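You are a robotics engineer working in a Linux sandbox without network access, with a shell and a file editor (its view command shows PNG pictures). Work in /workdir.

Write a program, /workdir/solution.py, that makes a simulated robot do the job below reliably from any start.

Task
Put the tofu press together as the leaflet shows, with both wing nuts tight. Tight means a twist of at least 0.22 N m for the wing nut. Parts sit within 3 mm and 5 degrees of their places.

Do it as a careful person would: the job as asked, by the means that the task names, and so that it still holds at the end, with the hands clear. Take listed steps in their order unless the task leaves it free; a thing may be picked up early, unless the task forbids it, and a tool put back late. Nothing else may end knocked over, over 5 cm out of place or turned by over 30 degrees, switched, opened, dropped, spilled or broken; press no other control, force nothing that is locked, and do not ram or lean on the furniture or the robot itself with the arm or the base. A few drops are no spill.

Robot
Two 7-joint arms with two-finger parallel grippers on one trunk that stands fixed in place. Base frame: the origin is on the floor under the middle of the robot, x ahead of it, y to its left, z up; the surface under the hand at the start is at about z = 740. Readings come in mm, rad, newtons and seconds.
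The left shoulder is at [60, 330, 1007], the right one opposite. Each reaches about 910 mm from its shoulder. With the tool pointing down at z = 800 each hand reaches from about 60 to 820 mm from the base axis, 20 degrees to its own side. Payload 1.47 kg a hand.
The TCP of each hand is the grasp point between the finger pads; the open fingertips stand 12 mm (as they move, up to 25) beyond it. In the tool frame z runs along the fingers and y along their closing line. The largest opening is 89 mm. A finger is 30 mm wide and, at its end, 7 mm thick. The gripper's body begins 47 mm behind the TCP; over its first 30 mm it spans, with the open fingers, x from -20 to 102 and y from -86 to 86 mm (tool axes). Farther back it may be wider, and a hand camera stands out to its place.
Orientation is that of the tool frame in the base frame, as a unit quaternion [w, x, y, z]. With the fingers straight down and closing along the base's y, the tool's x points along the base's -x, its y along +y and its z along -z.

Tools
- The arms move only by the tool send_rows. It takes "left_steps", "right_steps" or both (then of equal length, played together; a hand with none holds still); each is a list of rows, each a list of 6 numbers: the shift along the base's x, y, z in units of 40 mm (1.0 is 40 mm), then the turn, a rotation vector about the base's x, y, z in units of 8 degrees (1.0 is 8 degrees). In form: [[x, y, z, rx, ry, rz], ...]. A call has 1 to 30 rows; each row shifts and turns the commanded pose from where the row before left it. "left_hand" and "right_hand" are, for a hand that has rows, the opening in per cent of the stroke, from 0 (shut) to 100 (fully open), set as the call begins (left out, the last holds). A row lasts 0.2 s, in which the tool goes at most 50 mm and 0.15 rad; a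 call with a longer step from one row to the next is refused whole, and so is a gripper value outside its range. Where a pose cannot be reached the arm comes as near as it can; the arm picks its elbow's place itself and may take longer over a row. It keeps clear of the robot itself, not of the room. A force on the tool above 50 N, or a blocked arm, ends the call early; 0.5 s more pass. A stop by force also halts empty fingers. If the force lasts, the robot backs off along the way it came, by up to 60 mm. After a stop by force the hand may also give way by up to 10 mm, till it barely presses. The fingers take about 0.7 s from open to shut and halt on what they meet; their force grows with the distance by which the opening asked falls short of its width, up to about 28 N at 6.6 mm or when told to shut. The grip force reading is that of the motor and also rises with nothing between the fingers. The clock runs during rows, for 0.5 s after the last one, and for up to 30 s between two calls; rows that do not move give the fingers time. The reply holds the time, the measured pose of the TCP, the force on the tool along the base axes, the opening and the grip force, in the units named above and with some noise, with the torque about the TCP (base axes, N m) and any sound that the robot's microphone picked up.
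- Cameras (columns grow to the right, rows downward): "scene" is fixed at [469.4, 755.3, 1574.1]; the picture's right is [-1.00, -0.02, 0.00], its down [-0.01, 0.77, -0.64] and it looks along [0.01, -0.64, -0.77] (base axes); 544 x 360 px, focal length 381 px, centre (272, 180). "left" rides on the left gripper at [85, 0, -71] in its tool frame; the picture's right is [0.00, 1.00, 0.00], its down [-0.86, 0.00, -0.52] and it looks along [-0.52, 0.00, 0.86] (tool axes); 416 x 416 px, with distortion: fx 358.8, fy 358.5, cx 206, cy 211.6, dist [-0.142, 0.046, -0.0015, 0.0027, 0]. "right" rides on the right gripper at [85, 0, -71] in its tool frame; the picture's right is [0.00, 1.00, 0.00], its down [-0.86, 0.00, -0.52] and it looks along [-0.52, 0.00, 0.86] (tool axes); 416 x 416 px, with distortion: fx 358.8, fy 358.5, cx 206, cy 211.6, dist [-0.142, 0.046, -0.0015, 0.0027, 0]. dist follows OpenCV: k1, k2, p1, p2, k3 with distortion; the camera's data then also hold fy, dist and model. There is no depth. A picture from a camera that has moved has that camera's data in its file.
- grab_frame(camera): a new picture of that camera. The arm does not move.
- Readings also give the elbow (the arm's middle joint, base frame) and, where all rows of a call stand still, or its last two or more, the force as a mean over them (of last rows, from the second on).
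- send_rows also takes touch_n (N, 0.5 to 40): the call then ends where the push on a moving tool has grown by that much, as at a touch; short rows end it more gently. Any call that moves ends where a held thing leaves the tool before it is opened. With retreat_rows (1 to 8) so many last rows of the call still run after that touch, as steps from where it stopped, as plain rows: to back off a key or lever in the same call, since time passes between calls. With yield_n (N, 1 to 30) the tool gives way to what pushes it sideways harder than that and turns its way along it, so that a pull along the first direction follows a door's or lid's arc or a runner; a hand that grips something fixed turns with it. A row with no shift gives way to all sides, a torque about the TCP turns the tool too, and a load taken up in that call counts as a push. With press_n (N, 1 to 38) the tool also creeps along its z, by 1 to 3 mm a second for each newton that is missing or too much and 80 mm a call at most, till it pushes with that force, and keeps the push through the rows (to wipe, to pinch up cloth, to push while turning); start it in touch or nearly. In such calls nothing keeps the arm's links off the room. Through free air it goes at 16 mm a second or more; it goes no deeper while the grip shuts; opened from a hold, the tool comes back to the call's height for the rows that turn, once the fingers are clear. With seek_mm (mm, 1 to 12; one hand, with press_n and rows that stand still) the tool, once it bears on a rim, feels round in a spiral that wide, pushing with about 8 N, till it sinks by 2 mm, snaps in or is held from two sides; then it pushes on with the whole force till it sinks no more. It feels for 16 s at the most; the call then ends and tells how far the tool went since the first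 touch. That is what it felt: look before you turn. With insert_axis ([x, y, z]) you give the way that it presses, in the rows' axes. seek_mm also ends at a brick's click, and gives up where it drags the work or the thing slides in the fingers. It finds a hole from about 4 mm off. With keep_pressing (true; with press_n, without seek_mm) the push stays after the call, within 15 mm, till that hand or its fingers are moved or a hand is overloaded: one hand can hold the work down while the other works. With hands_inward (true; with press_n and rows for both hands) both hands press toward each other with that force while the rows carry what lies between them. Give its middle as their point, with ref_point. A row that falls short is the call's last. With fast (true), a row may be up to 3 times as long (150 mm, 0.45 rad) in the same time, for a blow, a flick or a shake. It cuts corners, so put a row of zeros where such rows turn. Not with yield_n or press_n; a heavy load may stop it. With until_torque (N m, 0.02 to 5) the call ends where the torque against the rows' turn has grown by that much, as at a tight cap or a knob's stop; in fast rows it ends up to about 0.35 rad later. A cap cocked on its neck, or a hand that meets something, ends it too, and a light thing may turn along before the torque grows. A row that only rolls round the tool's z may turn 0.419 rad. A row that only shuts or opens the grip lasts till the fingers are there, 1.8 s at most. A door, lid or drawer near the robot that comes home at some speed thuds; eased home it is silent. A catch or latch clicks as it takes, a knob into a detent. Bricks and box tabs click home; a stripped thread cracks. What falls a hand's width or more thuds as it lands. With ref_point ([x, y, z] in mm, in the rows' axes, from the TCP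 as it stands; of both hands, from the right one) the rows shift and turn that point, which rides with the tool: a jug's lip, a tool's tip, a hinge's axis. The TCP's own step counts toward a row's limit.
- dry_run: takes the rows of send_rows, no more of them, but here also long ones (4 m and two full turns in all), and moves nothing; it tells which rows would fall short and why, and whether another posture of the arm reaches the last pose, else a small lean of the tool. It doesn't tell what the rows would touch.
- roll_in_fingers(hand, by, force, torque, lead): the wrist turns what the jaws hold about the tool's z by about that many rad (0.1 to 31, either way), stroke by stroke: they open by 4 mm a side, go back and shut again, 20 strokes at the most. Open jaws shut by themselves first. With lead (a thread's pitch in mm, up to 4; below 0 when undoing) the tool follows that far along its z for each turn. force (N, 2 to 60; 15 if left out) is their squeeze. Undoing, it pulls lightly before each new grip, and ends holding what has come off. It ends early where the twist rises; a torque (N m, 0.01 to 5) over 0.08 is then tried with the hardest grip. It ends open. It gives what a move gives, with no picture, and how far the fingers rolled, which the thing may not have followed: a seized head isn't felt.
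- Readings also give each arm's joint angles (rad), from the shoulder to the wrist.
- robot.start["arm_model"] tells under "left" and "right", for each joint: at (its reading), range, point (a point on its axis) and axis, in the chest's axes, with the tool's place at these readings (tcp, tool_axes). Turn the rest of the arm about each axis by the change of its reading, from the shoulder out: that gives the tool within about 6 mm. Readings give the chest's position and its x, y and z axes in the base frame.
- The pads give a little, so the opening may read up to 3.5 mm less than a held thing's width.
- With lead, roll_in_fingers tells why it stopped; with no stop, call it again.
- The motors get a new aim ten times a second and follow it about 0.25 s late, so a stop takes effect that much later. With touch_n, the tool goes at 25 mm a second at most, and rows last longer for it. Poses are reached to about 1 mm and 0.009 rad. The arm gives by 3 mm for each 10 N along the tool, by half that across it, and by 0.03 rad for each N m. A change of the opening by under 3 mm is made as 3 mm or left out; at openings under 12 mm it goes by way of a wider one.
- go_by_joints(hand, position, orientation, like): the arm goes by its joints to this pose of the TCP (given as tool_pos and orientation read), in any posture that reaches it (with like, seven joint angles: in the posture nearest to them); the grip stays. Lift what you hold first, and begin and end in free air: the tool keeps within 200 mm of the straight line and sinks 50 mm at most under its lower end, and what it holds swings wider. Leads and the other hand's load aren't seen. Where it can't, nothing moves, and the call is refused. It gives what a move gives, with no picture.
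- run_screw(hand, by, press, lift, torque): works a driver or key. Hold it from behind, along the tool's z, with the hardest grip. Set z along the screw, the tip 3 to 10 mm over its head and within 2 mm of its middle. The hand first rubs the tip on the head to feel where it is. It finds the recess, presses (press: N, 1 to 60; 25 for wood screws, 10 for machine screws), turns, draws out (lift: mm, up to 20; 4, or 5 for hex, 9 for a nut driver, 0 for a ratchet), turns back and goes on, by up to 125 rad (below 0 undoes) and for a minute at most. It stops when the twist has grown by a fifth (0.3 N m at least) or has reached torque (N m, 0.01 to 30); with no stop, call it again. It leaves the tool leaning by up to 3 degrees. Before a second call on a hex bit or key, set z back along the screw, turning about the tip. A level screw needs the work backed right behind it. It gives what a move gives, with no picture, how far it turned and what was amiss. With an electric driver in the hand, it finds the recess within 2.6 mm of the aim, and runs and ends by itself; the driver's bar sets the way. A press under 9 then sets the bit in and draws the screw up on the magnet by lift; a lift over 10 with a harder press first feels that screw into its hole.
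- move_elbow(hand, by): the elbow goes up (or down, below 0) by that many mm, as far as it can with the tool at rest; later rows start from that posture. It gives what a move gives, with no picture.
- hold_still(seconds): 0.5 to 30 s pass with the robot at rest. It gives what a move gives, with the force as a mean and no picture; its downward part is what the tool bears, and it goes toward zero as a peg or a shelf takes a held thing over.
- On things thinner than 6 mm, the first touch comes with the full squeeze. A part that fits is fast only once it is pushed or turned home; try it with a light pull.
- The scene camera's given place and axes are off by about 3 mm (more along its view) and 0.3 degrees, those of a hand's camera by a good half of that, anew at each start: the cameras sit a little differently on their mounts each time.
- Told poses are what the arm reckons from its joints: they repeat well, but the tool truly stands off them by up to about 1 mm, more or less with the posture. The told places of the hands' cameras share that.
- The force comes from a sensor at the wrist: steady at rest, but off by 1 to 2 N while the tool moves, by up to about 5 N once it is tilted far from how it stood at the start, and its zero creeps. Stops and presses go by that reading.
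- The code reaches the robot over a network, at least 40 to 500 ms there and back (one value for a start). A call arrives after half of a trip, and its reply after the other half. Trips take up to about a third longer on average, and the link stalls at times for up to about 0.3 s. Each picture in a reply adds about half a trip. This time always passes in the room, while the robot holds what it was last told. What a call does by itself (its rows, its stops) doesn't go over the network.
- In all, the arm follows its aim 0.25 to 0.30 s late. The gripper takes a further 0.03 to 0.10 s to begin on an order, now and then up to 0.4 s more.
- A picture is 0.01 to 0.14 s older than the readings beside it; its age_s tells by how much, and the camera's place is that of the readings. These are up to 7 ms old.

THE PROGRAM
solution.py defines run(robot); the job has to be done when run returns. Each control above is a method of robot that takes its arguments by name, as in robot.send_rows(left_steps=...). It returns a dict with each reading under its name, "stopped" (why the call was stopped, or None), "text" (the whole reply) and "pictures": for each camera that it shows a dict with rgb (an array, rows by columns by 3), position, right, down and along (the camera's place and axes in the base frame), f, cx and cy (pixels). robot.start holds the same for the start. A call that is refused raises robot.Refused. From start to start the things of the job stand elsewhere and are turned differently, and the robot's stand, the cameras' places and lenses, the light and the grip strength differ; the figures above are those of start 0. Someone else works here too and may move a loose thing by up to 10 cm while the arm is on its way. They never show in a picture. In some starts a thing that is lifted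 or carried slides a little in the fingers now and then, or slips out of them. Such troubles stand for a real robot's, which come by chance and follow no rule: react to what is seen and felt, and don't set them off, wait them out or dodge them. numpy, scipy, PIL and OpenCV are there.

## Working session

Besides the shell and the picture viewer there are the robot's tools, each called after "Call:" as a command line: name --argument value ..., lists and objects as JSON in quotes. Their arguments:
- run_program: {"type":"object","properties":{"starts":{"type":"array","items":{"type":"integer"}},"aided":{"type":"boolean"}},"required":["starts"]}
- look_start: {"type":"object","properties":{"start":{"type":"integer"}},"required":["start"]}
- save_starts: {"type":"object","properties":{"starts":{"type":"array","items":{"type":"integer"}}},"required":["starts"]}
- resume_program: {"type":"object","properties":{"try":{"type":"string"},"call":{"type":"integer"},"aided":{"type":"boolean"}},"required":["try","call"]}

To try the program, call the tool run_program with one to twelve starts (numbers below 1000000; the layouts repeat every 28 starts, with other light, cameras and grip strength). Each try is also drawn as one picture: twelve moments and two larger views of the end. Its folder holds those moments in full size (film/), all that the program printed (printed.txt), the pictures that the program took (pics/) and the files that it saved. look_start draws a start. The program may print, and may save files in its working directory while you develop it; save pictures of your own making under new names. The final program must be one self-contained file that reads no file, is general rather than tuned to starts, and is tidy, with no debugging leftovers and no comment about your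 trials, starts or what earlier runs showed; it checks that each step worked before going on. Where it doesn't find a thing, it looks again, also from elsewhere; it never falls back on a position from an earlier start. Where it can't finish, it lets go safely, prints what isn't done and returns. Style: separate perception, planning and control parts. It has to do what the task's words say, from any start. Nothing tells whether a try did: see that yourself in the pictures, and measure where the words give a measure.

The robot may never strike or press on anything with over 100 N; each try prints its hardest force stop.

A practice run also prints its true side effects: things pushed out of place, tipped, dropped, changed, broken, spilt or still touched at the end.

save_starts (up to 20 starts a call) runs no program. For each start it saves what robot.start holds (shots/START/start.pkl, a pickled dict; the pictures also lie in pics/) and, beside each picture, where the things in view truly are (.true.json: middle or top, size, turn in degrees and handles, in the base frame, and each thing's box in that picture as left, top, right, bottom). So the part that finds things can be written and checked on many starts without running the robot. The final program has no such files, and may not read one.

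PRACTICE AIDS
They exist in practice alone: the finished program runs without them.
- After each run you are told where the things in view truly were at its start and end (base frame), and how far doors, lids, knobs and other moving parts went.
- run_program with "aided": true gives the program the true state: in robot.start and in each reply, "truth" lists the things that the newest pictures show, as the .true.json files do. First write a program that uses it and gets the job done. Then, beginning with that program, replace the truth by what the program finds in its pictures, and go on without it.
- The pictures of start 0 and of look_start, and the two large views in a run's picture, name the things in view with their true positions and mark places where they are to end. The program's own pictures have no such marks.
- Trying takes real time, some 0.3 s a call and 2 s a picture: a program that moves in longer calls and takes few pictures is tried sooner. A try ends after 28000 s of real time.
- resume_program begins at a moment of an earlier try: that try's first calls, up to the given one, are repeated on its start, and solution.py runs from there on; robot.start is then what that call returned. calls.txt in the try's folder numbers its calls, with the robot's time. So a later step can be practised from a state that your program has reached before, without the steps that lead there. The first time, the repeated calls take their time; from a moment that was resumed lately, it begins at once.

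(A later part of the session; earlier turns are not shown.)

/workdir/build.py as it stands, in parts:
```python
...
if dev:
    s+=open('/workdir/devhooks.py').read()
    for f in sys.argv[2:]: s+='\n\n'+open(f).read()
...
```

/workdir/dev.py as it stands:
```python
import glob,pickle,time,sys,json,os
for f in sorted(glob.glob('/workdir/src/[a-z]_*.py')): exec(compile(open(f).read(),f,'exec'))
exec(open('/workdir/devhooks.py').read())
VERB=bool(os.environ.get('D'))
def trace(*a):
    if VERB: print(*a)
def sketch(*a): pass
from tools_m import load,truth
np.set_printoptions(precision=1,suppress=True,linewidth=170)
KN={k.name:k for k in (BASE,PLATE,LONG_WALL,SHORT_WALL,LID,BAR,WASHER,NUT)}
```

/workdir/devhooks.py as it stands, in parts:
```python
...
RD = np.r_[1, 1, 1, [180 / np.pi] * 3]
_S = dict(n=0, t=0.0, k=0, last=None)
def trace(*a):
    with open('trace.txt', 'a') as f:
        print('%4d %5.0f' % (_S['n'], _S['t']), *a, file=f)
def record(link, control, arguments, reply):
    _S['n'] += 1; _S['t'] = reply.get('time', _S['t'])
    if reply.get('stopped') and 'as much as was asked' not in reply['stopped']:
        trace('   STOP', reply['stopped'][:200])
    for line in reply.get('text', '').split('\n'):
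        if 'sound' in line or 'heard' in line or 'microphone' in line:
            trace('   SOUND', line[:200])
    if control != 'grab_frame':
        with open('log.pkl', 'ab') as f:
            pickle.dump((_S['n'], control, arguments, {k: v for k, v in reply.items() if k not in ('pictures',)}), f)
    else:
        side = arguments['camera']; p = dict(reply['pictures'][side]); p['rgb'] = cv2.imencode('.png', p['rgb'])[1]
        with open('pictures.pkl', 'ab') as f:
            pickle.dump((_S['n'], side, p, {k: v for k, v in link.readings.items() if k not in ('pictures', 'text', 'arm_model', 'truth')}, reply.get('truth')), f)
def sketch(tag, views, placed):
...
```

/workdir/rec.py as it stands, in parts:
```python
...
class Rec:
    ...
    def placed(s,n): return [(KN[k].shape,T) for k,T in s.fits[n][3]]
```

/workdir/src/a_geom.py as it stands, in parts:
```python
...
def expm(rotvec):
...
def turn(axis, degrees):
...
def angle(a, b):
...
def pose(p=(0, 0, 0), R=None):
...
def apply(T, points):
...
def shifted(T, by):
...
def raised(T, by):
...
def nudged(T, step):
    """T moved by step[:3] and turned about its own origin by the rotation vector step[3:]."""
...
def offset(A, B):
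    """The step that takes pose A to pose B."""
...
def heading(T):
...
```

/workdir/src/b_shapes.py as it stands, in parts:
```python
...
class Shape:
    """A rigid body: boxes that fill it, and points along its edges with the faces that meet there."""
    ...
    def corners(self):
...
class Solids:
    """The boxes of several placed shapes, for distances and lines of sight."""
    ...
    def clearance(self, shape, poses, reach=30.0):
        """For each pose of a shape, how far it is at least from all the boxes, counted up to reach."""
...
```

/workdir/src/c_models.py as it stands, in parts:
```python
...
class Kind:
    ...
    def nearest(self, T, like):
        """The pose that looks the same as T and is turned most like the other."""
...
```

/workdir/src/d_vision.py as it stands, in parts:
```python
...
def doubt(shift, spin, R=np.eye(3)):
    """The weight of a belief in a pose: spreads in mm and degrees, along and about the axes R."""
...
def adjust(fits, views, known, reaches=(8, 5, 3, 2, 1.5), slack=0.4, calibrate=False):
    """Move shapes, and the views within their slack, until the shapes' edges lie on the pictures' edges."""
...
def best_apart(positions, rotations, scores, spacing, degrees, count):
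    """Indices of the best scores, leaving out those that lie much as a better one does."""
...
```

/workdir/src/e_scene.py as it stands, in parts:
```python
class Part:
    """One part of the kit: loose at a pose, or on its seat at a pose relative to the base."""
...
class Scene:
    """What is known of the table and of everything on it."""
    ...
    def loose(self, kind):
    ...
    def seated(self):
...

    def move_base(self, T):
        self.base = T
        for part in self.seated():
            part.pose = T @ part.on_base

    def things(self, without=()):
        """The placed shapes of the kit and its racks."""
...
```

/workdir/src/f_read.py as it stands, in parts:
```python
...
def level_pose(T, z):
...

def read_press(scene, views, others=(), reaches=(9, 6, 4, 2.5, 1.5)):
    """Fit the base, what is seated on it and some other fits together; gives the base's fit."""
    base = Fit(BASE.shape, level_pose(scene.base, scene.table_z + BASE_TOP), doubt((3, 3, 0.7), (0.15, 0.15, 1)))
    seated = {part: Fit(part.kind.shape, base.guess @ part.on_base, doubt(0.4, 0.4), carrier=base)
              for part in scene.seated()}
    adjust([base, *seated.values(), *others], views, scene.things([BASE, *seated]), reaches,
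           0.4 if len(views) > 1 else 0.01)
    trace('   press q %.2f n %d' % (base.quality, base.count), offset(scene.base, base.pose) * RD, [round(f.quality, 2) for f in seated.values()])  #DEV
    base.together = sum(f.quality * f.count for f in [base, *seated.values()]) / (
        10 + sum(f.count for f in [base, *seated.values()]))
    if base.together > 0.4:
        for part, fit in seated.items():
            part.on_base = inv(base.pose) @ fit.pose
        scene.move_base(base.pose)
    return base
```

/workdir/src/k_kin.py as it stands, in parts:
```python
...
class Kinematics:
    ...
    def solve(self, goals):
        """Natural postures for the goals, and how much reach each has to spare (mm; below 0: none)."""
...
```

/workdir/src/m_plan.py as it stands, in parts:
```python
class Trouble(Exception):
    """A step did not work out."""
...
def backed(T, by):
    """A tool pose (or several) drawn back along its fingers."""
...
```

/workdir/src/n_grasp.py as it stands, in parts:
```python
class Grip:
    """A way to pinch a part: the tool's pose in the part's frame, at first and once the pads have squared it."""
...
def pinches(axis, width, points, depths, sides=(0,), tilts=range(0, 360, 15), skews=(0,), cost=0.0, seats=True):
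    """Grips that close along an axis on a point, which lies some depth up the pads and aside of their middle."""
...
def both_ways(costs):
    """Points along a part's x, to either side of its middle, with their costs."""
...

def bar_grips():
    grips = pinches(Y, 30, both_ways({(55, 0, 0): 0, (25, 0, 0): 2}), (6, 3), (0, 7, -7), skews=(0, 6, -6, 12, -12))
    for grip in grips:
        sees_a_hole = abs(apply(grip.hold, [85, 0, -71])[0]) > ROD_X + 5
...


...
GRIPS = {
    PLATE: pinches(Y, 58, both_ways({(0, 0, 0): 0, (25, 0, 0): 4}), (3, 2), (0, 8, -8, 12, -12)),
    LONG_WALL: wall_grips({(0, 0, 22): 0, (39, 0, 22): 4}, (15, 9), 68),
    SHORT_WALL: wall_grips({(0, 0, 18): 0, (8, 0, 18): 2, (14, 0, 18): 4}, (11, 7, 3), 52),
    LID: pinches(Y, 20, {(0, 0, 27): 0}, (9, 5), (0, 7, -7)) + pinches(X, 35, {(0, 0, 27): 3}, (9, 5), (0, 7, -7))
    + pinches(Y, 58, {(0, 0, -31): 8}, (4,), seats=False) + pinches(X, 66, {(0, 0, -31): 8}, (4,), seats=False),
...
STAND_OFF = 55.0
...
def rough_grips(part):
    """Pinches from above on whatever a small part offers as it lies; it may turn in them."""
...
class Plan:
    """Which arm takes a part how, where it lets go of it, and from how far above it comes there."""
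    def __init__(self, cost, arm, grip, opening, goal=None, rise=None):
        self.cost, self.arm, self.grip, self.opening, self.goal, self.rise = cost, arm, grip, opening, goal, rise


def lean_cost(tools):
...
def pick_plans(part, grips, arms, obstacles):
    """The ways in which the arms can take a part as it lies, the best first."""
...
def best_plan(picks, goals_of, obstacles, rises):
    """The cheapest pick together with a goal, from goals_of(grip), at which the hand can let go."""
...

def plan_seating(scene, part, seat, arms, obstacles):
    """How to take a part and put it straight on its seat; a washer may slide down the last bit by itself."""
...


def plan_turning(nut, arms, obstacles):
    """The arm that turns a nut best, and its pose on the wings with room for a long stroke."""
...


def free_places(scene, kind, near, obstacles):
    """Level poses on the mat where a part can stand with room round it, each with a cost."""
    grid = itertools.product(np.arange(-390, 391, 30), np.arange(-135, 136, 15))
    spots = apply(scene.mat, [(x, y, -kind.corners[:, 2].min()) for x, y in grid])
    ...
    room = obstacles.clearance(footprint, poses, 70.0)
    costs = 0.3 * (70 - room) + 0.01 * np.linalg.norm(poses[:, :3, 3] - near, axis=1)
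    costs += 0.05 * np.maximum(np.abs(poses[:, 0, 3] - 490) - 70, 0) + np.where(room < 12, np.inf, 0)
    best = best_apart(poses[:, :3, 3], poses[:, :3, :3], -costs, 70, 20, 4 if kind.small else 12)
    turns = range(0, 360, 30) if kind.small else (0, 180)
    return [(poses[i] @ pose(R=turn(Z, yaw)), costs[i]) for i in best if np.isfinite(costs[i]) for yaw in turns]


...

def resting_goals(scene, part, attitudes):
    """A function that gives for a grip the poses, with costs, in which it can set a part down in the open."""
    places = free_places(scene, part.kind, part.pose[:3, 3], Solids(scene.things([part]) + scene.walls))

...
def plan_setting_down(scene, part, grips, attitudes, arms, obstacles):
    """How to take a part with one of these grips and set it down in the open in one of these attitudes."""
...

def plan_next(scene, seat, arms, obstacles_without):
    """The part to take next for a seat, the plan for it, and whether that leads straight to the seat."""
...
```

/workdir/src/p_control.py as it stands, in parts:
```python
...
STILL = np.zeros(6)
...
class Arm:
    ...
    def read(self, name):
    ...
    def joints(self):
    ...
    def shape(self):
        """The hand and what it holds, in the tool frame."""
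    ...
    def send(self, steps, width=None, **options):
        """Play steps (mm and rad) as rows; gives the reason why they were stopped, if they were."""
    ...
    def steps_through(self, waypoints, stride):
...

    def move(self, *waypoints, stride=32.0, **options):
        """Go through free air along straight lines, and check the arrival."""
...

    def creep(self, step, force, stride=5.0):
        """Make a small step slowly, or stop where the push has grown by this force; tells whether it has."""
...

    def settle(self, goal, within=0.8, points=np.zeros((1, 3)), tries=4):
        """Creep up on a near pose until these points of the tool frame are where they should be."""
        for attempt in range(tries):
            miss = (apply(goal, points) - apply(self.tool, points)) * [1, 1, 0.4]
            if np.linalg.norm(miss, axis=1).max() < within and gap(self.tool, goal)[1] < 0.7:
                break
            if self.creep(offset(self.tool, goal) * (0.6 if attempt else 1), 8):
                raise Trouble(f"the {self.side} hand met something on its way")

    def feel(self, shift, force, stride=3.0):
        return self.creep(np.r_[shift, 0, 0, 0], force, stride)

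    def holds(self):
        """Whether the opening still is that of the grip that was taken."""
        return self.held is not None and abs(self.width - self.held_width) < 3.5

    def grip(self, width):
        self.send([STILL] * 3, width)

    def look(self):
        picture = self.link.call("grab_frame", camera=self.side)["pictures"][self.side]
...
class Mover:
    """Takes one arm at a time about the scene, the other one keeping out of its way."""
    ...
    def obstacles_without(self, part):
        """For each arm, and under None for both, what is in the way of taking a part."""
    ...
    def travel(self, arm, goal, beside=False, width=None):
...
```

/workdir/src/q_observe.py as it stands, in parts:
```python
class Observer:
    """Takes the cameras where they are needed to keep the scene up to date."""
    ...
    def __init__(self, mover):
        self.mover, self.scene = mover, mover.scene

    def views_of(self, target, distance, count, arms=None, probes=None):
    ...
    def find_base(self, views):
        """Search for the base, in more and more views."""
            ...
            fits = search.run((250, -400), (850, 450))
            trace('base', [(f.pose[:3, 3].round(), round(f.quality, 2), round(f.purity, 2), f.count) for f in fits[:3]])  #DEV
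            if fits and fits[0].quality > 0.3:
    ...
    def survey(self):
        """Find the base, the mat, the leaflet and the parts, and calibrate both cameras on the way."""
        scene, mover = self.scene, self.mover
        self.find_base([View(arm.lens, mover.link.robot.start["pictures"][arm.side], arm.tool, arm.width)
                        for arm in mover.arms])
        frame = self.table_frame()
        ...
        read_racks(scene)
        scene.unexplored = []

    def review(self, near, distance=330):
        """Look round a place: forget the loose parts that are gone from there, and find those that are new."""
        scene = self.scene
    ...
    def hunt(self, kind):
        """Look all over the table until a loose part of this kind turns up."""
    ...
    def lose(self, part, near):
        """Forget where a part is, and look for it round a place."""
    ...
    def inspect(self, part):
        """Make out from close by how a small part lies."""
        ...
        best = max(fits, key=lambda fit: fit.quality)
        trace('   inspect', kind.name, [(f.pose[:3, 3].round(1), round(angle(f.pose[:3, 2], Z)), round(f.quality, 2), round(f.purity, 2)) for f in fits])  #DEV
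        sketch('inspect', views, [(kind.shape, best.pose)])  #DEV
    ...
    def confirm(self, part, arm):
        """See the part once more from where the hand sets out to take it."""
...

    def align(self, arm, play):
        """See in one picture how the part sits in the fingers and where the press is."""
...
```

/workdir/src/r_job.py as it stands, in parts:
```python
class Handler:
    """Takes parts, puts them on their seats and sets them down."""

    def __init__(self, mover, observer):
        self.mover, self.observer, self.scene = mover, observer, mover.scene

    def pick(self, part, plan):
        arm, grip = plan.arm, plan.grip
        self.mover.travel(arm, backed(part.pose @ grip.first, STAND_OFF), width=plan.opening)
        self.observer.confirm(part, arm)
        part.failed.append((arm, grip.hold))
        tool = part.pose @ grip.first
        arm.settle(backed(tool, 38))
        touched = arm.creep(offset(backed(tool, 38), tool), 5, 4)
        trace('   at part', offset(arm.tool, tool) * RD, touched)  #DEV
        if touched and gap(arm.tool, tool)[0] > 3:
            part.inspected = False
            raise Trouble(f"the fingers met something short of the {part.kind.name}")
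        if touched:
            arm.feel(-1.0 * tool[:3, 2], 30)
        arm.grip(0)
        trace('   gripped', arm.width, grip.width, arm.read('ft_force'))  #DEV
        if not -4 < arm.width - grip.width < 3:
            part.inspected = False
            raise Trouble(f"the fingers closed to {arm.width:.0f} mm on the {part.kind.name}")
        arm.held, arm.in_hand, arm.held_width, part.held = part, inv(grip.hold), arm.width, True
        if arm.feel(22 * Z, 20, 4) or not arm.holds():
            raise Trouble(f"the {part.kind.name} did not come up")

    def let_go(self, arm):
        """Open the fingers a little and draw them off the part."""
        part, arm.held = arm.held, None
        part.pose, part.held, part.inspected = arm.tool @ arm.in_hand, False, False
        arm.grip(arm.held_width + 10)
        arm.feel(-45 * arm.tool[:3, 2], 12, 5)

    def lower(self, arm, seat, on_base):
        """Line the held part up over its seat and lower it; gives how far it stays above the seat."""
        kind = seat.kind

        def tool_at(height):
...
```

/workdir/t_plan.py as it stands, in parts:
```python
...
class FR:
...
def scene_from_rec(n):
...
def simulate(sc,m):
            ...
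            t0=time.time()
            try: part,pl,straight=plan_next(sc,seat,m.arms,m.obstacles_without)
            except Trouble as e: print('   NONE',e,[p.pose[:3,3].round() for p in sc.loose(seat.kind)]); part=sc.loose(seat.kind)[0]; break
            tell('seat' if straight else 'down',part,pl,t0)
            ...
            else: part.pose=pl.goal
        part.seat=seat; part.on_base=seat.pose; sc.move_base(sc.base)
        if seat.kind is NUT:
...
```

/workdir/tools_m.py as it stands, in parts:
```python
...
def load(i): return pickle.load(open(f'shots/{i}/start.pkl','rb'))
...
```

```bash
cd /workdir && cat > sub.py <<'EOF'
def sub(f,*pairs):
    s=open(f).read()
    for a,b in zip(pairs[::2],pairs[1::2]):
        assert a in s,(f,a); s=s.replace(a,b)
    open(f,'w').write(s)
def cut(f,start,end,new):
    s=open(f).read(); i=s.index(start); j=s.index(end,i+1) if end else len(s)
    open(f,'w').write(s[:i]+new+s[j:])
EOF
python - <<'EOF'
from sub import *
f='src/n_grasp.py'
cut(f,'def plan_seating','def plan_turning','''def plan_seating(scene, part, arms, obstacles):
    """How to take a part and put it straight on a free seat; a washer may slide down the last bit by itself."""
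    kind, seats = part.kind, scene.free_seats(part.kind)
    goals = [(raised(scene.base @ seat.pose, above) @ pose(R=turn(Z, yaw) @ S), above * (kind is WASHER))
             for seat in seats for yaw in (range(0, 360, 20) if kind.small else (0,))
             for S in kind.symmetry[::2 if kind.small else 1] for above in {WASHER: (0, 7), NUT: (7,)}.get(kind, (0,))]
    picks = pick_plans(part, [grip for grip in GRIPS[kind] if grip.seats], arms, obstacles)
    plan = best_plan(picks, lambda grip: [(T, cost) for T, cost in goals if T[2] @ grip.hold[:, 2] < -0.37], obstacles,
                     (seats[0].entry + 45, seats[0].entry + 22))
    if plan:
        plan.seat = min(seats, key=lambda seat: gap(scene.base @ seat.pose, plan.goal)[0])
        plan.goal = pose((scene.base @ plan.seat.pose)[:3, 3], plan.goal[:3, :3])
        if kind is NUT:
            roll = plan.arm.kinematics.solve([plan.goal @ plan.grip.hold])[0][0, 6]
            plan.goal = plan.goal @ pose(R=expm((1.7 - roll) * Z))
    return plan


''')
sub(f,'''self.goal, self.rise = cost, arm, grip, opening, goal, rise
''','''self.goal, self.rise = cost, arm, grip, opening, goal, rise
        self.seat = None
''','''def free_places(scene, kind, near, obstacles):
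    """Level poses on the mat where a part can stand with room round it, each with a cost."""
''','''def free_places(scene, part, arms):
    """Level poses on the mat where a part has room round it and is handy for its seat, each with a cost."""
    kind, obstacles = part.kind, Solids(scene.things([part]) + scene.walls)
    seat = (scene.base @ scene.free_seats(kind)[0].pose)[:2, 3]
    shoulder = min((arm.kinematics.shoulder[:2] for arm in arms), key=lambda at: np.linalg.norm(at - seat))
''','''    costs = 0.3 * (70 - room) + 0.01 * np.linalg.norm(poses[:, :3, 3] - near, axis=1)
    costs += 0.05 * np.maximum(np.abs(poses[:, 0, 3] - 490) - 70, 0) + np.where(room < 12, np.inf, 0)
    best = best_apart(poses[:, :3, 3], poses[:, :3, :3], -costs, 70, 20, 4 if kind.small else 12)
''','''    costs = np.where(room < 12, np.inf, 0.3 * (70 - room)) + 0.05 * np.maximum(np.abs(poses[:, 0, 3] - 490) - 70, 0)
    costs += 0.01 * np.linalg.norm(poses[:, :3, 3] - part.pose[:3, 3], axis=1)
    costs += 0.2 * np.maximum(np.linalg.norm(poses[:, :2, 3] - shoulder, axis=1) - 600, 0)
    best = best_apart(poses[:, :3, 3], poses[:, :3, :3], -costs, 70, 20, 6 if kind.small else 12)
''','''def resting_goals(scene, part, attitudes):''','''def resting_goals(scene, part, attitudes, arms):''',
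'''free_places(scene, part.kind, part.pose[:3, 3], Solids(scene.things([part]) + scene.walls))''','free_places(scene, part, arms)','resting_goals(scene, part, attitudes)\n','resting_goals(scene, part, attitudes, arms)\n')
cut(f,'def plan_next',None,'''def plan_next(scene, kind, arms, obstacles_without):
    """The next part of a kind to take, and where to: to its seat, else to stand upright, else into the open."""
    obstacles = {part: obstacles_without(part) for part in scene.loose(kind)}

    def options(planner, parts):
        return [(plan, part) for part in parts for plan in [planner(part, arms, obstacles[part])] if plan]

    def setting_down(grips_of, attitudes):
        return lambda part, *rest: plan_setting_down(scene, part, grips_of(part), attitudes, *rest)

    found = options(functools.partial(plan_seating, scene), obstacles)
    if all(plan.cost > 50 for plan, _ in found):
        askew = [part for part in obstacles if not found or abs(part.pose[2, 2]) < 0.97]
        found += options(setting_down(lambda part: GRIPS[kind], upright_attitudes), askew)
    found = found or options(setting_down(lambda part: GRIPS[kind] + rough_grips(part), lying_attitudes), obstacles)
    if not found:
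        raise Trouble(f"there is no way to take the {kind.name}")
    return min(found, key=lambda option: option[0].cost + 15 * (option[0].seat is None))
''')
sub('src/e_scene.py','''    def move_base''','''    def free_seats(self, kind):
        return [seat for seat in SEATS if seat.kind is kind and all(p.seat is not seat for p in self.parts)]

    def move_base''')
sub('t_plan.py','part,pl,straight=plan_next(sc,seat,m.arms,m.obstacles_without)','pl,part=plan_next(sc,seat.kind,m.arms,m.obstacles_without); straight=pl.seat',"part=sc.loose(seat.kind)[0]; break","part=sc.loose(seat.kind)[0]; straight=sc.free_seats(seat.kind)[0]; break","part.seat=seat; part.on_base=seat.pose;","part.seat=straight or sc.free_seats(seat.kind)[0]; part.on_base=part.seat.pose;")
EOF
(python t_plan.py 2 32 35 38 > tmp/a.txt 2>&1 & python t_plan.py 0 44 49 52 55 > tmp/b.txt 2>&1; wait); cat tmp/a.txt tmp/b.txt
cat > t1.py <<'EOF'
from t_plan import *
sc=scene_from_rec(2); m=Mover(FR(load(2)),sc); p=sc.loose(BAR)[0]; K=m.arms[0].kinematics
for x in (55,80,100):
  for sk in (0,6,12,18,24):
    row=[]
    for tilt in (0,15,30,45,60):
        G=pinches(Y,30,both_ways({(x,0,0):0}),(6,),(0,),tilts=(tilt,-tilt),skews=(sk,-sk)); T=p.pose@np.array([g.first for g in G])
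        s=np.min([K.solve(t)[1] for t in (T,backed(T,55))],0); row.append(s.max())
    print(x,sk,np.array(row))
EOF
python t1.py
```

```text
2
   seat long wall [775. 295. 788.] 0 l cost 29 w 10  lean 16 15 skew 4 goal [685.  -0. 802.] 0 rise 53 0.3s
   seat short wall [ 776. -245.  780.] 0 r cost 38 w 10  lean 30 30 skew -4 goal [650. -78. 810.] 0 rise 69.7 0.5s
   NONE there is no way to take the press bar [array([775.,   0., 763.])]
   down wing nut [475.   7. 750.] 85 l cost 48 w 30.0 rough lean 0 0 skew 0 goal [545. 299. 764.] 85 rise 40 1.7s
   down wing nut [545. 299. 762.] 90 l cost 52 w 42  lean 40 34 skew 0 goal [620. 300. 766.] 16 rise 40 1.3s
   total 16s
32
   down nylon washer [432. 270. 752.] 89 l cost 48 w 8  lean 3 45 skew 0 goal [481.  89. 765.] 45 rise 40 3.0s
   down wing nut [ 486. -234.  762.] 90 l cost 58 w 42  lean 30 36 skew 0 goal [496. 299. 767.] 24 rise 40 1.9s
   total 21s
35
   down wing nut [321. -43. 747.] 119 l cost 47 w 42.0 rough lean 0 0 skew 0 goal [561. 250. 761.] 119 rise 40 1.8s
   down wing nut [561. 250. 762.] 90 l cost 50 w 42  lean 30 36 skew 0 goal [561. 250. 767.] 24 rise 40 1.6s
   total 14s
38
   down wing nut [ 428. -113.  750.] 143 r cost 51 w 40.0 rough lean 0 0 skew 0 goal [ 495. -111.  763.] 143 rise 40 1.8s
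   down wing nut [ 495. -111.  762.] 90 r cost 52 w 42  lean 30 36 skew 0 goal [495.  69. 767.] 24 rise 40 2.5s
   down wing nut [495.  69. 765.] 0 r cost 21 w 42  lean 20 20 skew 0 goal [ 495. -111.  765.] 0 rise 40 0.9s
   total 25s
0
   down wing nut [418.  83. 762.] 92 r cost 45 w 42  lean 32 36 skew 0 goal [ 447. -110.  767.] 24 rise 40 1.2s
   total 26s
44
   seat nylon washer [723. 104. 744.] 0 l cost 25 w 24.5  lean 0 0 skew 0 goal [550. -25. 880.] 0 rise 62 0.8s
   down wing nut [ 382. -189.  751.] 74 r cost 50 w 40.0 rough lean 0 0 skew 0 goal [ 445. -139.  765.] 74 rise 40 1.8s
   down wing nut [ 445. -139.  762.] 90 r cost 50 w 42  lean 40 34 skew 0 goal [ 445. -139.  766.] 16 rise 40 2.6s
   total 22s
49
   seat nylon washer [282. -65. 752.] 56 l cost 32 w 24.5  lean 39 18 skew 0 goal [ 450. -125.  880.] 0 rise 62 1.0s
   down wing nut [ 623. -334.  747.] 90 r cost 52 w 26.0 rough lean 0 0 skew 0 goal [ 555. -360.  761.] 90 rise 40 1.8s
   down wing nut [ 555. -360.  762.] 90 r cost 50 w 42  lean 40 34 skew 0 goal [ 555. -360.  766.] 16 rise 40 2.0s
   total 26s
52
   seat nylon washer [ 232. -103.  751.] 46 l cost 42 w 24.5  lean 46 0 skew 0 goal [400. 225. 880.] 0 rise 62 1.3s
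   down wing nut [ 316. -314.  761.] 89 r cost 55 w 42  lean 19 46 skew 0 goal [460. 399. 767.] 24 rise 40 1.7s
   total 19s
55
   down press bar [692.  78. 755.] 90 l cost 41 w 18  lean 15 50 skew 0 goal [365. -10. 794.] 140 rise 40 0.5s
   down wing nut [ 425. -322.  761.] 89 r cost 52 w 42  lean 29 36 skew 0 goal [ 395. -160.  767.] 24 rise 40 1.2s
   total 25s
55 0 [-39.9 -17.   -2.2   1.8   0.3]
55 6 [-16.6   7.4  20.2  23.8  19.7]
55 12 [ 9.7 30.7 42.  43.7 38.9]
55 18 [31.9 52.1 61.3 60.3 55.2]
55 24 [51.8 71.2 77.3 72.4 68. ]
80 0 [-36.3 -11.3   1.1   4.3   0.4]
80 6 [-3.9 14.2 25.  26.8 21.4]
80 12 [18.9 37.9 47.1 47.1 41.2]
80 18 [41.4 59.6 66.6 64.3 58.2]
80 24 [61.5 79.  82.7 76.9 71.9]
100 0 [-28.4  -4.9   4.    5.8   0.7]
100 6 [ 1.3 19.1 28.2 28.6 22.2]
100 12 [25.7 43.  50.5 49.3 42.4]
100 18 [48.4 65.  70.2 66.8 60. ]
100 24 [68.7 84.6 86.3 80.  74.3]
```

```bash
cd /workdir && python - <<'EOF'
from sub import *
sub('src/n_grasp.py','both_ways({(55, 0, 0): 0, (25, 0, 0): 2}), (6, 3), (0, 7, -7), skews=(0, 6, -6, 12, -12))','points, (6, 3), (0, 7, -7), skews=(0, 5, -5, 10, -10))',
'def bar_grips():\n','def bar_grips():\n    points = both_ways({(55, 0, 0): 0, (25, 0, 0): 2, (75, 0, 0): 4, (92, 0, 0): 8})\n')
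EOF
cat > t1.py <<'EOF'
from t_plan import *
sc=scene_from_rec(2); m=Mover(FR(load(2)),sc); p=sc.loose(BAR)[0]
for seat in SEATS[:8]:
    q=sc.loose(seat.kind)[0]; q.seat=seat; q.on_base=seat.pose
sc.move_base(sc.base)
obs=m.obstacles_without(p)
P=pick_plans(p,[g for g in GRIPS[BAR] if g.seats],m.arms,obs); print(len(P))
for pl in P[:8]: print(pl.cost,pl.arm.side,pl.grip.skew,pl.grip.hold[:3,3],angle(pl.grip.hold[:3,2],-Z),pl.opening)
pl=plan_seating(sc,p,m.arms,obs); print(pl and (pl.cost,pl.rise,pl.grip.hold[:3,3],pl.grip.skew))
print([(s.halves,T[:3,3]) for s,T in sc.walls])
EOF
python t1.py
```

```text
17
43.04274350836825 left -5 [29.8  0.  22.3] 29.999999999999993 44.0
43.209008214542074 right 5 [-29.8   0.   22.3] 30.00000000000003 44.0
43.29958544611982 left -5 [79.8  0.  22.3] 29.999999999999993 44.0
43.51972446743537 right 5 [-79.8   0.   22.3] 30.00000000000003 44.0
44.65013335325695 left -5 [90.8  0.  22.7] 14.999999999999996 44.0
44.87315246270575 right 5 [-90.8   0.   22.7] 14.999999999999996 44.0
46.82571330073679 left -5 [96.8  0.  22.3] 29.999999999999993 44.0
57.98905222310748 left 0 [85.4  0.  20.3] 45.00000000000001 44.0
(np.float64(48.50729866779264), 80, array([90.8,  0. , 22.7]), -5)
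[(array([[101.5, 243.2, 160. ]]), array([ 882., -302.,  740.])), (array([[ 85.,  90., 150.]]), array([  60. ,  329.9, 1006.9])), (array([[ 85.,  90., 150.]]), array([  59.8, -330.1, 1006.9]))]
```

```bash
cd /workdir && python - <<'EOF'
from sub import *
sub('src/n_grasp.py','np.inf, 0.3 * (70 - room))','np.inf, 0.45 * (70 - room))')
sub('src/n_grasp.py','''def plan_next(''','''def plan_putting_back(scene, arm, obstacles):
    """Where an arm can set down what it holds."""
    part, grip = arm.held, Grip(inv(arm.in_hand), round(arm.held_width), 0)
    for attitudes in (upright_attitudes, lying_attitudes):
        plan = best_plan([Plan(0, arm, grip, None)], resting_goals(scene, part, attitudes, [arm]), {arm: obstacles}, (40,))
        if plan:
            return plan
    raise Trouble(f"there is no place for the {part.kind.name}")


def plan_next(''')
cut('src/f_read.py','def read_press',None,'''def read_press(scene, views, held=(), apart=None, reaches=(9, 6, 4, 2.5, 1.5)):
    """Fit the base with all that sits on it, but for one part; tells whether the views bear it out."""
    base = Fit(BASE.shape, level_pose(scene.base, scene.table_z + BASE_TOP), doubt((3, 3, 0.7), (0.15, 0.15, 1)))
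    fits = [base] + [Fit(part.kind.shape, base.guess @ part.on_base, doubt(0.5, 0.4), carrier=base)
                     for part in scene.seated() if part is not apart]
    others = scene.things([BASE, *[part for part in scene.seated() if part is not apart]])
    adjust(fits, views, others + list(held), reaches, 0.4 if len(views) > 1 else 0.01)
    quality = sum(fit.quality * fit.count for fit in fits) / (10 + sum(fit.count for fit in fits))
    trace('   press q', quality, base.count, offset(scene.base, base.pose) * RD)  #DEV
    if quality > 0.4:
        scene.move_base(base.pose)
    return quality > 0.4


def read_grasp(view, kind, expected):
    """Fit a held part near its expected pose, unless it plainly has slid in the fingers."""
    R, pads = view.tool[:3, :3], apply(view.tool, 12 * Z)
    firm = Fit(kind.shape, expected, doubt((1, 0.25, 0.4), (0.3, 0.7, 0.4), R))
    adjust([firm], [view], [], (6, 3, 2, 1.5), 0.01)
    loose = doubt((4, 0.25, 4), (0.4, 6, 10 if kind.small else 0.4), R)
    starts = [pose(pads + R @ [aside, 0, down], turn(R[:, 1], tip)) @ pose(-pads) @ expected
              for aside, down, tip in itertools.product((0, 4, -4), (0, 5), (0, 6, -6, 14, -14))]
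    slid = max((adjust([Fit(kind.shape, T, loose)], [view], [], (9, 5, 3, 2, 1.5), 0.01) for T in starts),
               key=lambda fit: fit.quality * min(fit.count, firm.count))
    trace('   held q', firm.quality, firm.count, offset(inv(view.tool) @ expected, inv(view.tool) @ firm.pose) * RD, 'slid', slid.quality, offset(inv(view.tool) @ expected, inv(view.tool) @ slid.pose) * RD)  #DEV
    return slid if slid.quality > firm.quality + 0.08 else firm


def read_seated(scene, part, views):
    """Fit a part that was put on the press."""
    yaws = (0, 20, -20) if part.kind is NUT else (0,)
    belief, known = doubt((1.5, 1.5, 1), (1.2, 1.2, 10 if part.kind is NUT else 2)), scene.things([part])
    fits = [Fit(part.kind.shape, part.pose @ pose(R=turn(Z, yaw)), belief) for yaw in yaws]
    return max((adjust([fit], views, known, slack=0.4 if len(views) > 1 else 0.01) for fit in fits),
               key=lambda fit: fit.quality)


def sits_well(scene, kind, seat, T):
    """Whether a part at T is on its seat; a nut may still be anywhere along its rod."""
    place = scene.base @ seat.pose
    if kind is NUT:
        return np.linalg.norm(T[:2, 3] - place[:2, 3]) < 2.5 and T[2, 3] - place[2, 3] < 11 and angle(T[:3, 2], Z) < 8
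    distance, spin = gap(kind.nearest(T, place), place)
    return distance < 3 and spin < 4
''')
f='src/q_observe.py'
cut(f,'    def align',None,'''    def align(self, arm):
        """See in one picture how a part sits in the fingers and where the press is; tells whether the part has slid."""
        view, kind = arm.look(), arm.held.kind
        fit = read_grasp(view, kind, arm.tool @ arm.in_hand)
        distance, spin = gap(arm.in_hand, inv(arm.tool) @ fit.pose)
        arm.in_hand = inv(arm.tool) @ fit.pose
        found = read_press(self.scene, [view], [(kind.shape, fit.pose)])
        sketch('align', [view], [(kind.shape, fit.pose), (BASE.shape, self.scene.base)] + [(p.kind.shape, p.pose) for p in self.scene.seated()])  #DEV
        if not found:
            self.press_in_doubt = True
            raise Trouble("the press is not where it was")
        return distance > 2 or spin > 2.5

    def find_press(self):
        """See the press from two sides, and search for it if it has gone."""
        views = self.views_of(self.scene.base[:3, 3], 330, 2)
        if not read_press(self.scene, views):
            self.find_base(views)
            read_press(self.scene, self.views_of(self.scene.base[:3, 3], 330, 2))
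        self.press_in_doubt = False

    def is_seated(self, part, seat, arm):
        """Whether a part shows on its seat, from where the arm is or else from two other sides."""
        scene = self.scene
        for look in (lambda: [arm.look()], lambda: self.views_of(part.pose[:3, 3], 230, 2)):
            views = look()
            read_press(scene, views, apart=part)
            fit = read_seated(scene, part, views)
            trace('   seated? q', fit.quality, fit.count, offset(seat.pose, inv(scene.base) @ part.kind.nearest(fit.pose, scene.base @ seat.pose)) * RD)  #DEV
            sketch('seated', views, [(part.kind.shape, fit.pose), (BASE.shape, scene.base)] + [(p.kind.shape, p.pose) for p in self.scene.seated() if p is not part])  #DEV
            if fit.quality > 0.3 and sits_well(scene, part.kind, seat, fit.pose):
                part.seat, part.on_base = seat, seat.pose
                if part.kind is NUT:
                    found = inv(scene.base) @ fit.pose
                    part.on_base = pose([*seat.pose[:2, 3], found[2, 3]], turn(Z, heading(found)))
                scene.move_base(scene.base)
                return True
        part.seat = None
        return False

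    def misplaced(self):
        """The parts that a last look round the press shows off their seats."""
        scene = self.scene
        views = self.views_of(raised(scene.base, 60)[:3, 3], 300, 4)
        read_press(scene, views)
        fits = {part: read_seated(scene, part, views) for part in scene.seated()}
        for p, f in fits.items(): trace('   end', p.kind.name, f.quality, f.count, offset(p.seat.pose, inv(scene.base) @ p.kind.nearest(f.pose, scene.base @ p.seat.pose)) * RD)  #DEV
        return [part for part, fit in fits.items()
                if fit.count > 100 and (fit.quality < 0.15 or not sits_well(scene, part.kind, part.seat, fit.pose))]
''')
sub(f,'''        self.mover, self.scene = mover, mover.scene
''','''        self.mover, self.scene, self.press_in_doubt = mover, mover.scene, False
''',"[(f.pose[:3, 3].round(), round(f.quality, 2), round(f.purity, 2), f.count) for f in fits[:3]]","*[(f.pose[:3, 3], f.quality, f.purity, f.count) for f in fits[:1]]",
"[(f.pose[:3, 3].round(1), round(angle(f.pose[:3, 2], Z)), round(f.quality, 2), round(f.purity, 2)) for f in fits]","best.pose[:3, 3], [(round(angle(f.pose[:3, 2], Z)), f.quality, f.purity) for f in fits]")
f='src/p_control.py'
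cut(f,'    def move(self','    def creep','''    def move(self, *waypoints, width=None):
        """Go through free air along straight lines, coming down the last bit by feel, and check the arrival."""
        *earlier, goal = waypoints
        way = offset(earlier[-1] if earlier else self.tool, goal)
        last_bit = way * min(1, 35 / max(np.linalg.norm(way[:3]), 1)) if way[2] < -5 and goal[2, 3] < 930 else STILL
        stopped = self.send(self.steps_through(earlier + [nudged(goal, -last_bit)], 32), width)
        if not stopped and last_bit.any():
            stopped = self.creep(offset(self.tool, goal), 10)
        distance, spin = gap(self.tool, goal)
        if stopped or distance > 8 or spin > 4:
            raise Trouble(f"the {self.side} hand was stopped {distance:.0f} mm and {spin:.0f} degrees from its aim")

''')
cut(f,'    def settle','    def feel','''    def settle(self, goal, within=0.8, points=np.zeros((1, 3)), tries=4):
        """Creep up on a near pose until these points of the tool frame are in place; tells whether the way was free."""
        for attempt in range(tries):
            miss = (apply(goal, points) - apply(self.tool, points)) * [1, 1, 0.4]
            if np.linalg.norm(miss, axis=1).max() < within and gap(self.tool, goal)[1] < 0.7:
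                break
            if self.creep(offset(self.tool, goal) * (0.6 if attempt else 1), 6):
                return False
        return True

    def roll(self, degrees, per_row, **options):
        """Turn about the vertical, anticlockwise from above; gives how far it went and whether it was stopped."""
        rows, before = int(abs(degrees) / per_row) + 1, self.joints[6]
        stopped = self.send([np.r_[0, 0, 0, np.radians(degrees / rows) * Z]] * rows + [STILL], **options)
        return (np.degrees(self.joints[6] - before) if stopped else degrees), bool(stopped)

    def twist(self):
        return self.read("ft_torque")[2]

''')
cut('src/r_job.py','class Handler',None,'''class Handler:
    """Takes parts, puts them on their seats and sets them down."""

    def __init__(self, mover, observer):
        self.mover, self.observer, self.scene = mover, observer, mover.scene

    def pick(self, part, plan):
        arm, grip, name = plan.arm, plan.grip, part.kind.name
        part.failed.append((arm, grip.hold))
        self.mover.travel(arm, backed(part.pose @ grip.first, STAND_OFF), width=plan.opening)
        self.observer.confirm(part, arm)
        tool, part.inspected = part.pose @ grip.first, False
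        touched = not arm.settle(backed(tool, 38)) or arm.creep(offset(backed(tool, 38), tool), 5, 4)
        trace('   at part', offset(arm.tool, tool) * RD, touched)  #DEV
        if touched and gap(arm.tool, tool)[0] > 3:
            raise Trouble(f"the fingers met something short of the {name}")
        if touched:
            arm.feel(-1.0 * tool[:3, 2], 30)
        miss = apply(inv(arm.tool), tool[:3, 3]) * [1, 0, 1]
        arm.grip(0)
        trace('   gripped', arm.width, grip.width, arm.read('ft_force'))  #DEV
        if not (-4 < arm.width - grip.width < 3 if grip.firm else arm.width > 1.5):
            raise Trouble(f"the fingers closed to {arm.width:.0f} mm on the {name}")
        arm.held, arm.in_hand, arm.held_width, part.held = part, shifted(inv(grip.hold), miss), arm.width, True
        if arm.feel(20 * Z, 20, 4) and arm.holds():
            self.let_go(arm)
        if not arm.holds():
            raise Trouble(f"the {name} did not come up")

    def let_go(self, arm, spare=10):
        """Open the fingers a little and draw them off the part."""
        part, arm.held = arm.held, None
        part.pose, part.held = arm.tool @ arm.in_hand, False
        arm.grip(arm.held_width + spare)
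        arm.feel(-45 * arm.tool[:3, 2], 12, 5)

    def lower(self, plan, on_base, spiral):
        """Line the held part up over its seat and lower it by feel; tells whether it went in."""
        arm, seat, scene = plan.arm, plan.seat, self.scene

        def tool_at(height, aside=(0, 0)):
            return shifted(scene.base @ on_base, [*aside, height]) @ inv(arm.in_hand)

        def left():
            if not arm.holds():
                raise Trouble(f"the {seat.kind.name} has slipped out")
            return (arm.tool @ arm.in_hand)[2, 3] - (scene.base @ on_base)[2, 3]

        self.mover.travel(arm, tool_at(plan.rise))
        if self.observer.align(arm):
            arm.settle(tool_at(plan.rise), 2)
        for _ in range(3):
            if arm.settle(tool_at(seat.entry + 8), 1.5) and not self.observer.align(arm):
                break
        ends = apply(arm.in_hand, 0.8 * np.outer((1, -1), X) * seat.kind.corners[:, 0].max())
        for aside in ((0, 0), (0, 0), (0.5, 0), (-0.5, 0), (0, 0.5), (0, -0.5)):
            arm.settle(tool_at(seat.entry + 1.3, aside), 0.35, ends, 5)
            arm.feel(-(left() + 3) * Z, 4, 2)
            trace('   left', left(), offset(arm.tool @ arm.in_hand, scene.base @ on_base) * RD)  #DEV
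            if left() < max(seat.entry - 1.5, seat.inside):
                break
        if left() > seat.inside:
            arm.send([STILL] * 3, press_n=9, seek_mm=spiral, insert_axis=[0, 0, -1])
            trace('   sought', left(), offset(arm.tool @ arm.in_hand, scene.base @ on_base) * RD, arm.read('ft_force'))  #DEV
            arm.feel(1.5 * Z, 30)
            return left() < seat.inside + 1
        return True

    def start_thread(self, arm):
        """Turn a nut that bears on its rod; tells whether the thread then holds it against a light pull."""
        arm.roll(-np.degrees(arm.joints[6] + 2.0), 10, press_n=4, until_torque=0.25)
        trace('   turned', (arm.tool @ arm.in_hand)[2, 3] - self.scene.base[2, 3] - 119, arm.read('ft_force'), arm.twist())  #DEV
        arm.send([np.r_[1.2 * Z, 0, 0, 0], STILL])
        holds = arm.feel(5 * Z, 3.5, 0.7)
        trace('   pulled', holds, (arm.tool @ arm.in_hand)[2, 3] - self.scene.base[2, 3] - 119, arm.read('ft_force'))  #DEV
        return holds and arm.holds()

    def seat(self, plan):
        arm, part, seat = plan.arm, plan.arm.held, plan.seat
        on_base = inv(self.scene.base) @ plan.goal
        for spiral in (1.5, 2.5, 3.5, 4):
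            if self.lower(plan, on_base, spiral) and (seat.kind is not NUT or self.start_thread(arm)):
                break
            self.withdraw(arm)
        else:
            raise Trouble(f"the {part.kind.name} does not go in")
        self.let_go(arm)
        if seat.kind is not NUT:
            part.pose = self.scene.base @ on_base
        if not self.observer.is_seated(part, seat, arm):
            self.observer.lose(part, part.pose[:3, 3])
            raise Trouble(f"the {part.kind.name} is not on its seat")

    def set_down(self, plan):
        arm, part = plan.arm, plan.arm.held
        self.mover.travel(arm, raised(plan.goal, plan.rise) @ inv(arm.in_hand))
        if arm.feel(-(plan.rise + 8) * Z, 4):
            arm.feel(0.7 * Z, 30)
        self.let_go(arm, 10 if plan.grip.firm else max(10, 52 - arm.held_width))
        self.observer.lose(part, part.pose[:3, 3])

    def withdraw(self, arm):
        """Draw the hand out into the open: upward with a part, else back along the fingers."""
        for _ in range(5):
            if self.scene.obstacles().clearance(arm.shape(), [arm.tool])[0] > 12:
                return
            arm.feel(18 * (Z if arm.held else -arm.tool[:3, 2]), 20, 5)

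    def recover(self):
        """Free the hands after a step that went wrong, and find what they have lost."""
        for arm in self.mover.arms:
            arm.send([STILL] * 3)
            part = arm.held
            if part:
                part.pose = arm.tool @ arm.in_hand
            if arm.holds():
                self.withdraw(arm)
                self.set_down(plan_putting_back(self.scene, arm, self.mover.obstacles(arm)))
            elif part:
                arm.held = None
                arm.grip(arm.held_width + 10)
                self.withdraw(arm)
                self.observer.lose(part, part.pose[:3, 3])
            else:
                if arm.read("finger_force") > 5:
                    arm.grip(arm.width + 10)
                self.withdraw(arm)
        if self.observer.press_in_doubt:
            self.observer.find_press()


class Screwer:
    """Turns a nut by the tips of its wings, half a turn at a stroke."""

    TIGHT, OPENING = 0.33, 58   # N m, with room to spare over the 0.22 asked for; mm

    def __init__(self, mover, observer):
        self.mover, self.observer, self.scene = mover, observer, mover.scene

    def approach(self, nut):
        arm, tool = plan_turning(nut.pose, self.mover.arms, self.scene.obstacles([nut]))
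        hold = inv(nut.pose) @ tool
        self.mover.travel(arm, backed(tool, 25), width=self.OPENING)
        if not self.observer.is_seated(nut, nut.seat, arm):
            raise Trouble("the wing nut is not on its rod")
        self.mover.travel(arm, backed(nut.pose @ hold, 25), width=self.OPENING)
        if not arm.settle(nut.pose @ hold, 0.4, tries=6):
            raise Trouble("the fingers met something at the wing nut")
        return arm

    def snug(self, arm, zero):
        """Go on in small steps; gives how far they went and whether the nut is tight."""
        for steps in range(1, 16):
            arm.roll(-2, 3)
            trace('      twist', arm.twist() - zero)  #DEV
            if arm.twist() - zero > self.TIGHT:
                return 2 * steps, True
        return 2 * steps, False

    def turn(self, nut, degrees, per_row):
        """Turn a nut down by so much, or until it is tight; gives how far it went and whether it is."""
        arm, done, tight = self.approach(nut), 0, False
        while done < degrees - 1 and not tight:
            if arm.joints[6] < -0.9:
                arm.roll(180, 20)
            zero = arm.twist()
            arm.grip(0)
            if not 37 < arm.width < 45:
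                raise Trouble("the fingers missed the wings")
            stroke = min(180, degrees - done, np.degrees(arm.joints[6] + 2.0))
            went, stopped = arm.roll(-stroke, per_row, until_torque=0.13)
            more, tight = self.snug(arm, zero) if stopped else (0, False)
            trace('   stroke', went, stopped, more, tight, arm.read('ft_force'), arm.twist(), arm.width)  #DEV
            done, sunk = done + more - went, THREAD_PITCH * (more - went) / 360
            nut.on_base = raised(nut.on_base, -sunk) @ pose(R=turn(Z, went - more))
            arm.send([np.r_[-sunk * Z, 0, 0, 0], STILL, STILL], self.OPENING)
        self.scene.move_base(self.scene.base)
        arm.feel(25 * Z, 12, 5)
        return done, tight


# ======================================================================================
# The job.
# ======================================================================================
class Job:
    ATTEMPTS = 10

    def __init__(self, robot):
        self.scene = Scene()
        self.mover = Mover(robot, self.scene)
        self.observer = Observer(self.mover)
        self.handler = Handler(self.mover, self.observer)
        self.screwer = Screwer(self.mover, self.observer)
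        self.tight = False

    def persist(self, step, *arguments):
        """Repeat a step until it tells that it is done, getting out of trouble in between."""
        troubled = False
        for _ in range(self.ATTEMPTS):
            try:
                if troubled:
                    self.handler.recover()
                troubled = False
                checkpoint(self)  #DEV
                if step(*arguments):
                    return
            except Trouble as trouble:
                print(f"Trying again: {trouble}.")
                trace('TROUBLE', trouble)  #DEV
                troubled = True
        raise Trouble("a step failed again and again")

    def bring(self, kind):
        """Bring a part of this kind to a seat, or at least nearer to it."""
        if not self.scene.loose(kind):
            self.observer.hunt(kind)
        for part in self.scene.loose(kind):
            if kind.small and not part.inspected:
                self.observer.inspect(part)
        plan, part = plan_next(self.scene, kind, self.mover.arms, self.mover.obstacles_without)
        trace(kind.name, 'SEAT' if plan.seat else 'DOWN', plan.arm.side, 'cost', plan.cost, part.pose[:3, 3], 'tilt', angle(part.pose[:3, 2], Z), 'lean', angle((part.pose @ plan.grip.first)[:3, 2], -Z), angle((plan.goal @ plan.grip.hold)[:3, 2], -Z), 'w', plan.grip.width, 'skew', plan.grip.skew, 'firm', plan.grip.firm, 'to', plan.goal[:3, 3], angle(plan.goal[:3, 2], Z))  #DEV
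        self.handler.pick(part, plan)
        if plan.seat:
            self.handler.seat(plan)
        else:
            self.handler.set_down(plan)
        return bool(plan.seat)

    def run_down(self, nut):
        """Spin a nut down to just above its washer; further alone, it would tip the bar."""
        above = nut.on_base[2, 3] - nut.seat.pose[2, 3] - 1.2
        return above < 0.3 or self.screwer.turn(nut, 360 * above / THREAD_PITCH, 20)

    def tighten(self):
        """Tighten the nuts by turns, until one is found still tight after the other was made so."""
        other_tight = False
        for nut in [part for part in self.scene.seated() if part.kind is NUT][::-1] * 12:
            turned, tight = self.screwer.turn(nut, 180, 5)
            self.tight, other_tight = tight and other_tight and turned < 30, tight
            if self.tight:
                break
        return self.tight

    def do(self):
        if self.scene.base is None:  #DEV
            self.persist(self.observer.survey)  #DEV
        if 0:  #DEV
            self.persist(self.observer.survey)
        for kind in dict.fromkeys(seat.kind for seat in SEATS):
            while self.scene.free_seats(kind):
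                self.persist(self.bring, kind)
                if kind is NUT:
                    self.persist(self.run_down, max(self.scene.seated(), key=lambda part: part.pose[2, 3]))
        self.persist(self.tighten)
        for part in self.observer.misplaced():
            print(f"Not done: a {part.kind.name} seems to be off its place.")

    def leave(self):
        """Let go of everything and take the hands out of the way."""
        for step in [self.handler.recover] + [functools.partial(self.mover.park, arm) for arm in self.mover.arms]:
            try:
                step()
            except Trouble as trouble:
                print(f"While leaving: {trouble}.")

    def undone(self):
        empty = [seat.kind.name for seat in SEATS if seat in self.scene.free_seats(seat.kind)]
        return [f"a {name} is not in place" for name in empty] + ["the wing nuts are not tight"] * (not self.tight)


def run(robot):
    job = Job(robot)
    restore(job)  #DEV
    try:
        job.do()
    except Trouble as trouble:
        print(f"Giving up: {trouble}.")
    job.leave()
    print("Not done: " + "; ".join(job.undone()) + "." if job.undone() else "The press is together and tight.")
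''')
sub('src/r_job.py','''        if self.scene.base is None:  #DEV
            self.persist(self.observer.survey)  #DEV
        if 0:  #DEV
            self.persist(self.observer.survey)
''','''        self.persist(self.observer.survey)
''')
sub('src/q_observe.py','''        scene.unexplored = []

''','''        scene.unexplored = []
        return True

''','''        scene, mover = self.scene, self.mover
        self.find_base(''','''        scene, mover = self.scene, self.mover
        if RESUMED: return True  #DEV
        self.find_base(''')
sub('devhooks.py','''def trace(*a):
    with open('trace.txt', 'a') as f:
        print('%4d %5.0f' % (_S['n'], _S['t']), *a, file=f)
''','''RESUMED = None
def _fmt(x):
    if isinstance(x, (float, np.floating)): return ('%.2f' if abs(x) < 1 else '%.1f') % x
    if isinstance(x, np.ndarray): return '[' + ' '.join('%.1f' % v for v in x.ravel()) + ']'
    if isinstance(x, (list, tuple)): return '(' + ' '.join(map(_fmt, x)) + ')'
    return str(x)
def trace(*a):
    with open('trace.txt', 'a') as f:
        print('%d' % _S['n'], *map(_fmt, a), file=f)
_KINDS = {k.name: k for k in (BASE, PLATE, LONG_WALL, SHORT_WALL, LID, BAR, WASHER, NUT)}
def checkpoint(job):
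    sc = job.scene
    if sc.mat is None: return
    box = lambda L: [(s.frames, s.halves, T) for s, T in L]
    st = dict(n=_S['n'], start=_S['start'], table_z=sc.table_z, base=sc.base, mat=sc.mat, racks=box(sc.racks), walls=box(sc.walls),
              parts=[(p.kind.name, p.pose, SEATS.index(p.seat) if p.seat else None, p.on_base, p.inspected) for p in sc.parts],
              lens=[(a.lens.error, a.lens.mat_colour) for a in job.mover.arms])
    with open('states.pkl', 'ab') as f: pickle.dump(st, f)
def load_state(job, st):
    def shapes(L):
        out = []
        for fr, h, T in L:
            s = Shape(); s.frames, s.halves = fr, h; out.append((s, T))
        return out
    sc = job.scene; sc.table_z, sc.base, sc.mat, sc.racks, sc.walls, sc.unexplored = st['table_z'], st['base'], st['mat'], shapes(st['racks']), shapes(st['walls']), []
    for k, T, i, ob, ins in st['parts']:
        p = Part(_KINDS[k], T); p.seat, p.on_base, p.inspected = None if i is None else SEATS[i], ob, ins; sc.parts.append(p)
    for a, (e, c) in zip(job.mover.arms, st['lens']): a.lens.error, a.lens.mat_colour = e, c
def restore(job):
    s = dict(job.mover.link.robot.start); s.pop('truth', None)
    s['pictures'] = {k: dict(s['pictures'][k], rgb=np.zeros((416, 416, 0), np.uint8)) for k in ('left', 'right')}
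    _S['start'] = s
    if RESUMED:
        load_state(job, RESUMED); job.mover.link.readings = dict(job.mover.link.robot.now); _S['n'] = RESUMED['n']
''')
sub('devhooks.py','''    _S['n'] += 1;''','''    _S['n'] += 1;''')
EOF
cat > resume.py <<'EOF'
# usage: resume.py run call  -> builds solution.py to go on from the last checkpoint at or before that call
import sys,pickle,base64,zlib,glob,os
d=glob.glob('runs/'+sys.argv[1])[0]; S=[]
with open(d+'/states.pkl','rb') as h:
    while True:
        try: S.append(pickle.load(h))
        except EOFError: break
st=[s for s in S if s['n']<=int(sys.argv[2])][-1]
open('tmp/res.py','w').write('''import base64,zlib
RESUMED=pickle.loads(zlib.decompress(base64.b64decode(%r)))
_run=run
class _Proxy:
    def __init__(s,r): s._r=r; s.start=RESUMED['start']; s.now=r.start if 'left_tool_pos' in r.start else r.send_rows(left_steps=[[0]*6])
    def __getattr__(s,k): return getattr(s._r,k)
def run(robot): _run(_Proxy(robot))
'''%base64.b64encode(zlib.compress(pickle.dumps(st))).decode())
os.system('python build.py dev tmp/res.py '+' '.join(sys.argv[3:])); print('resume',d.split('/')[1],'call',st['n'])
EOF
python build.py dev && python -m pyflakes solution.py 2>/dev/null | head
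```

```text
2206 lines
```

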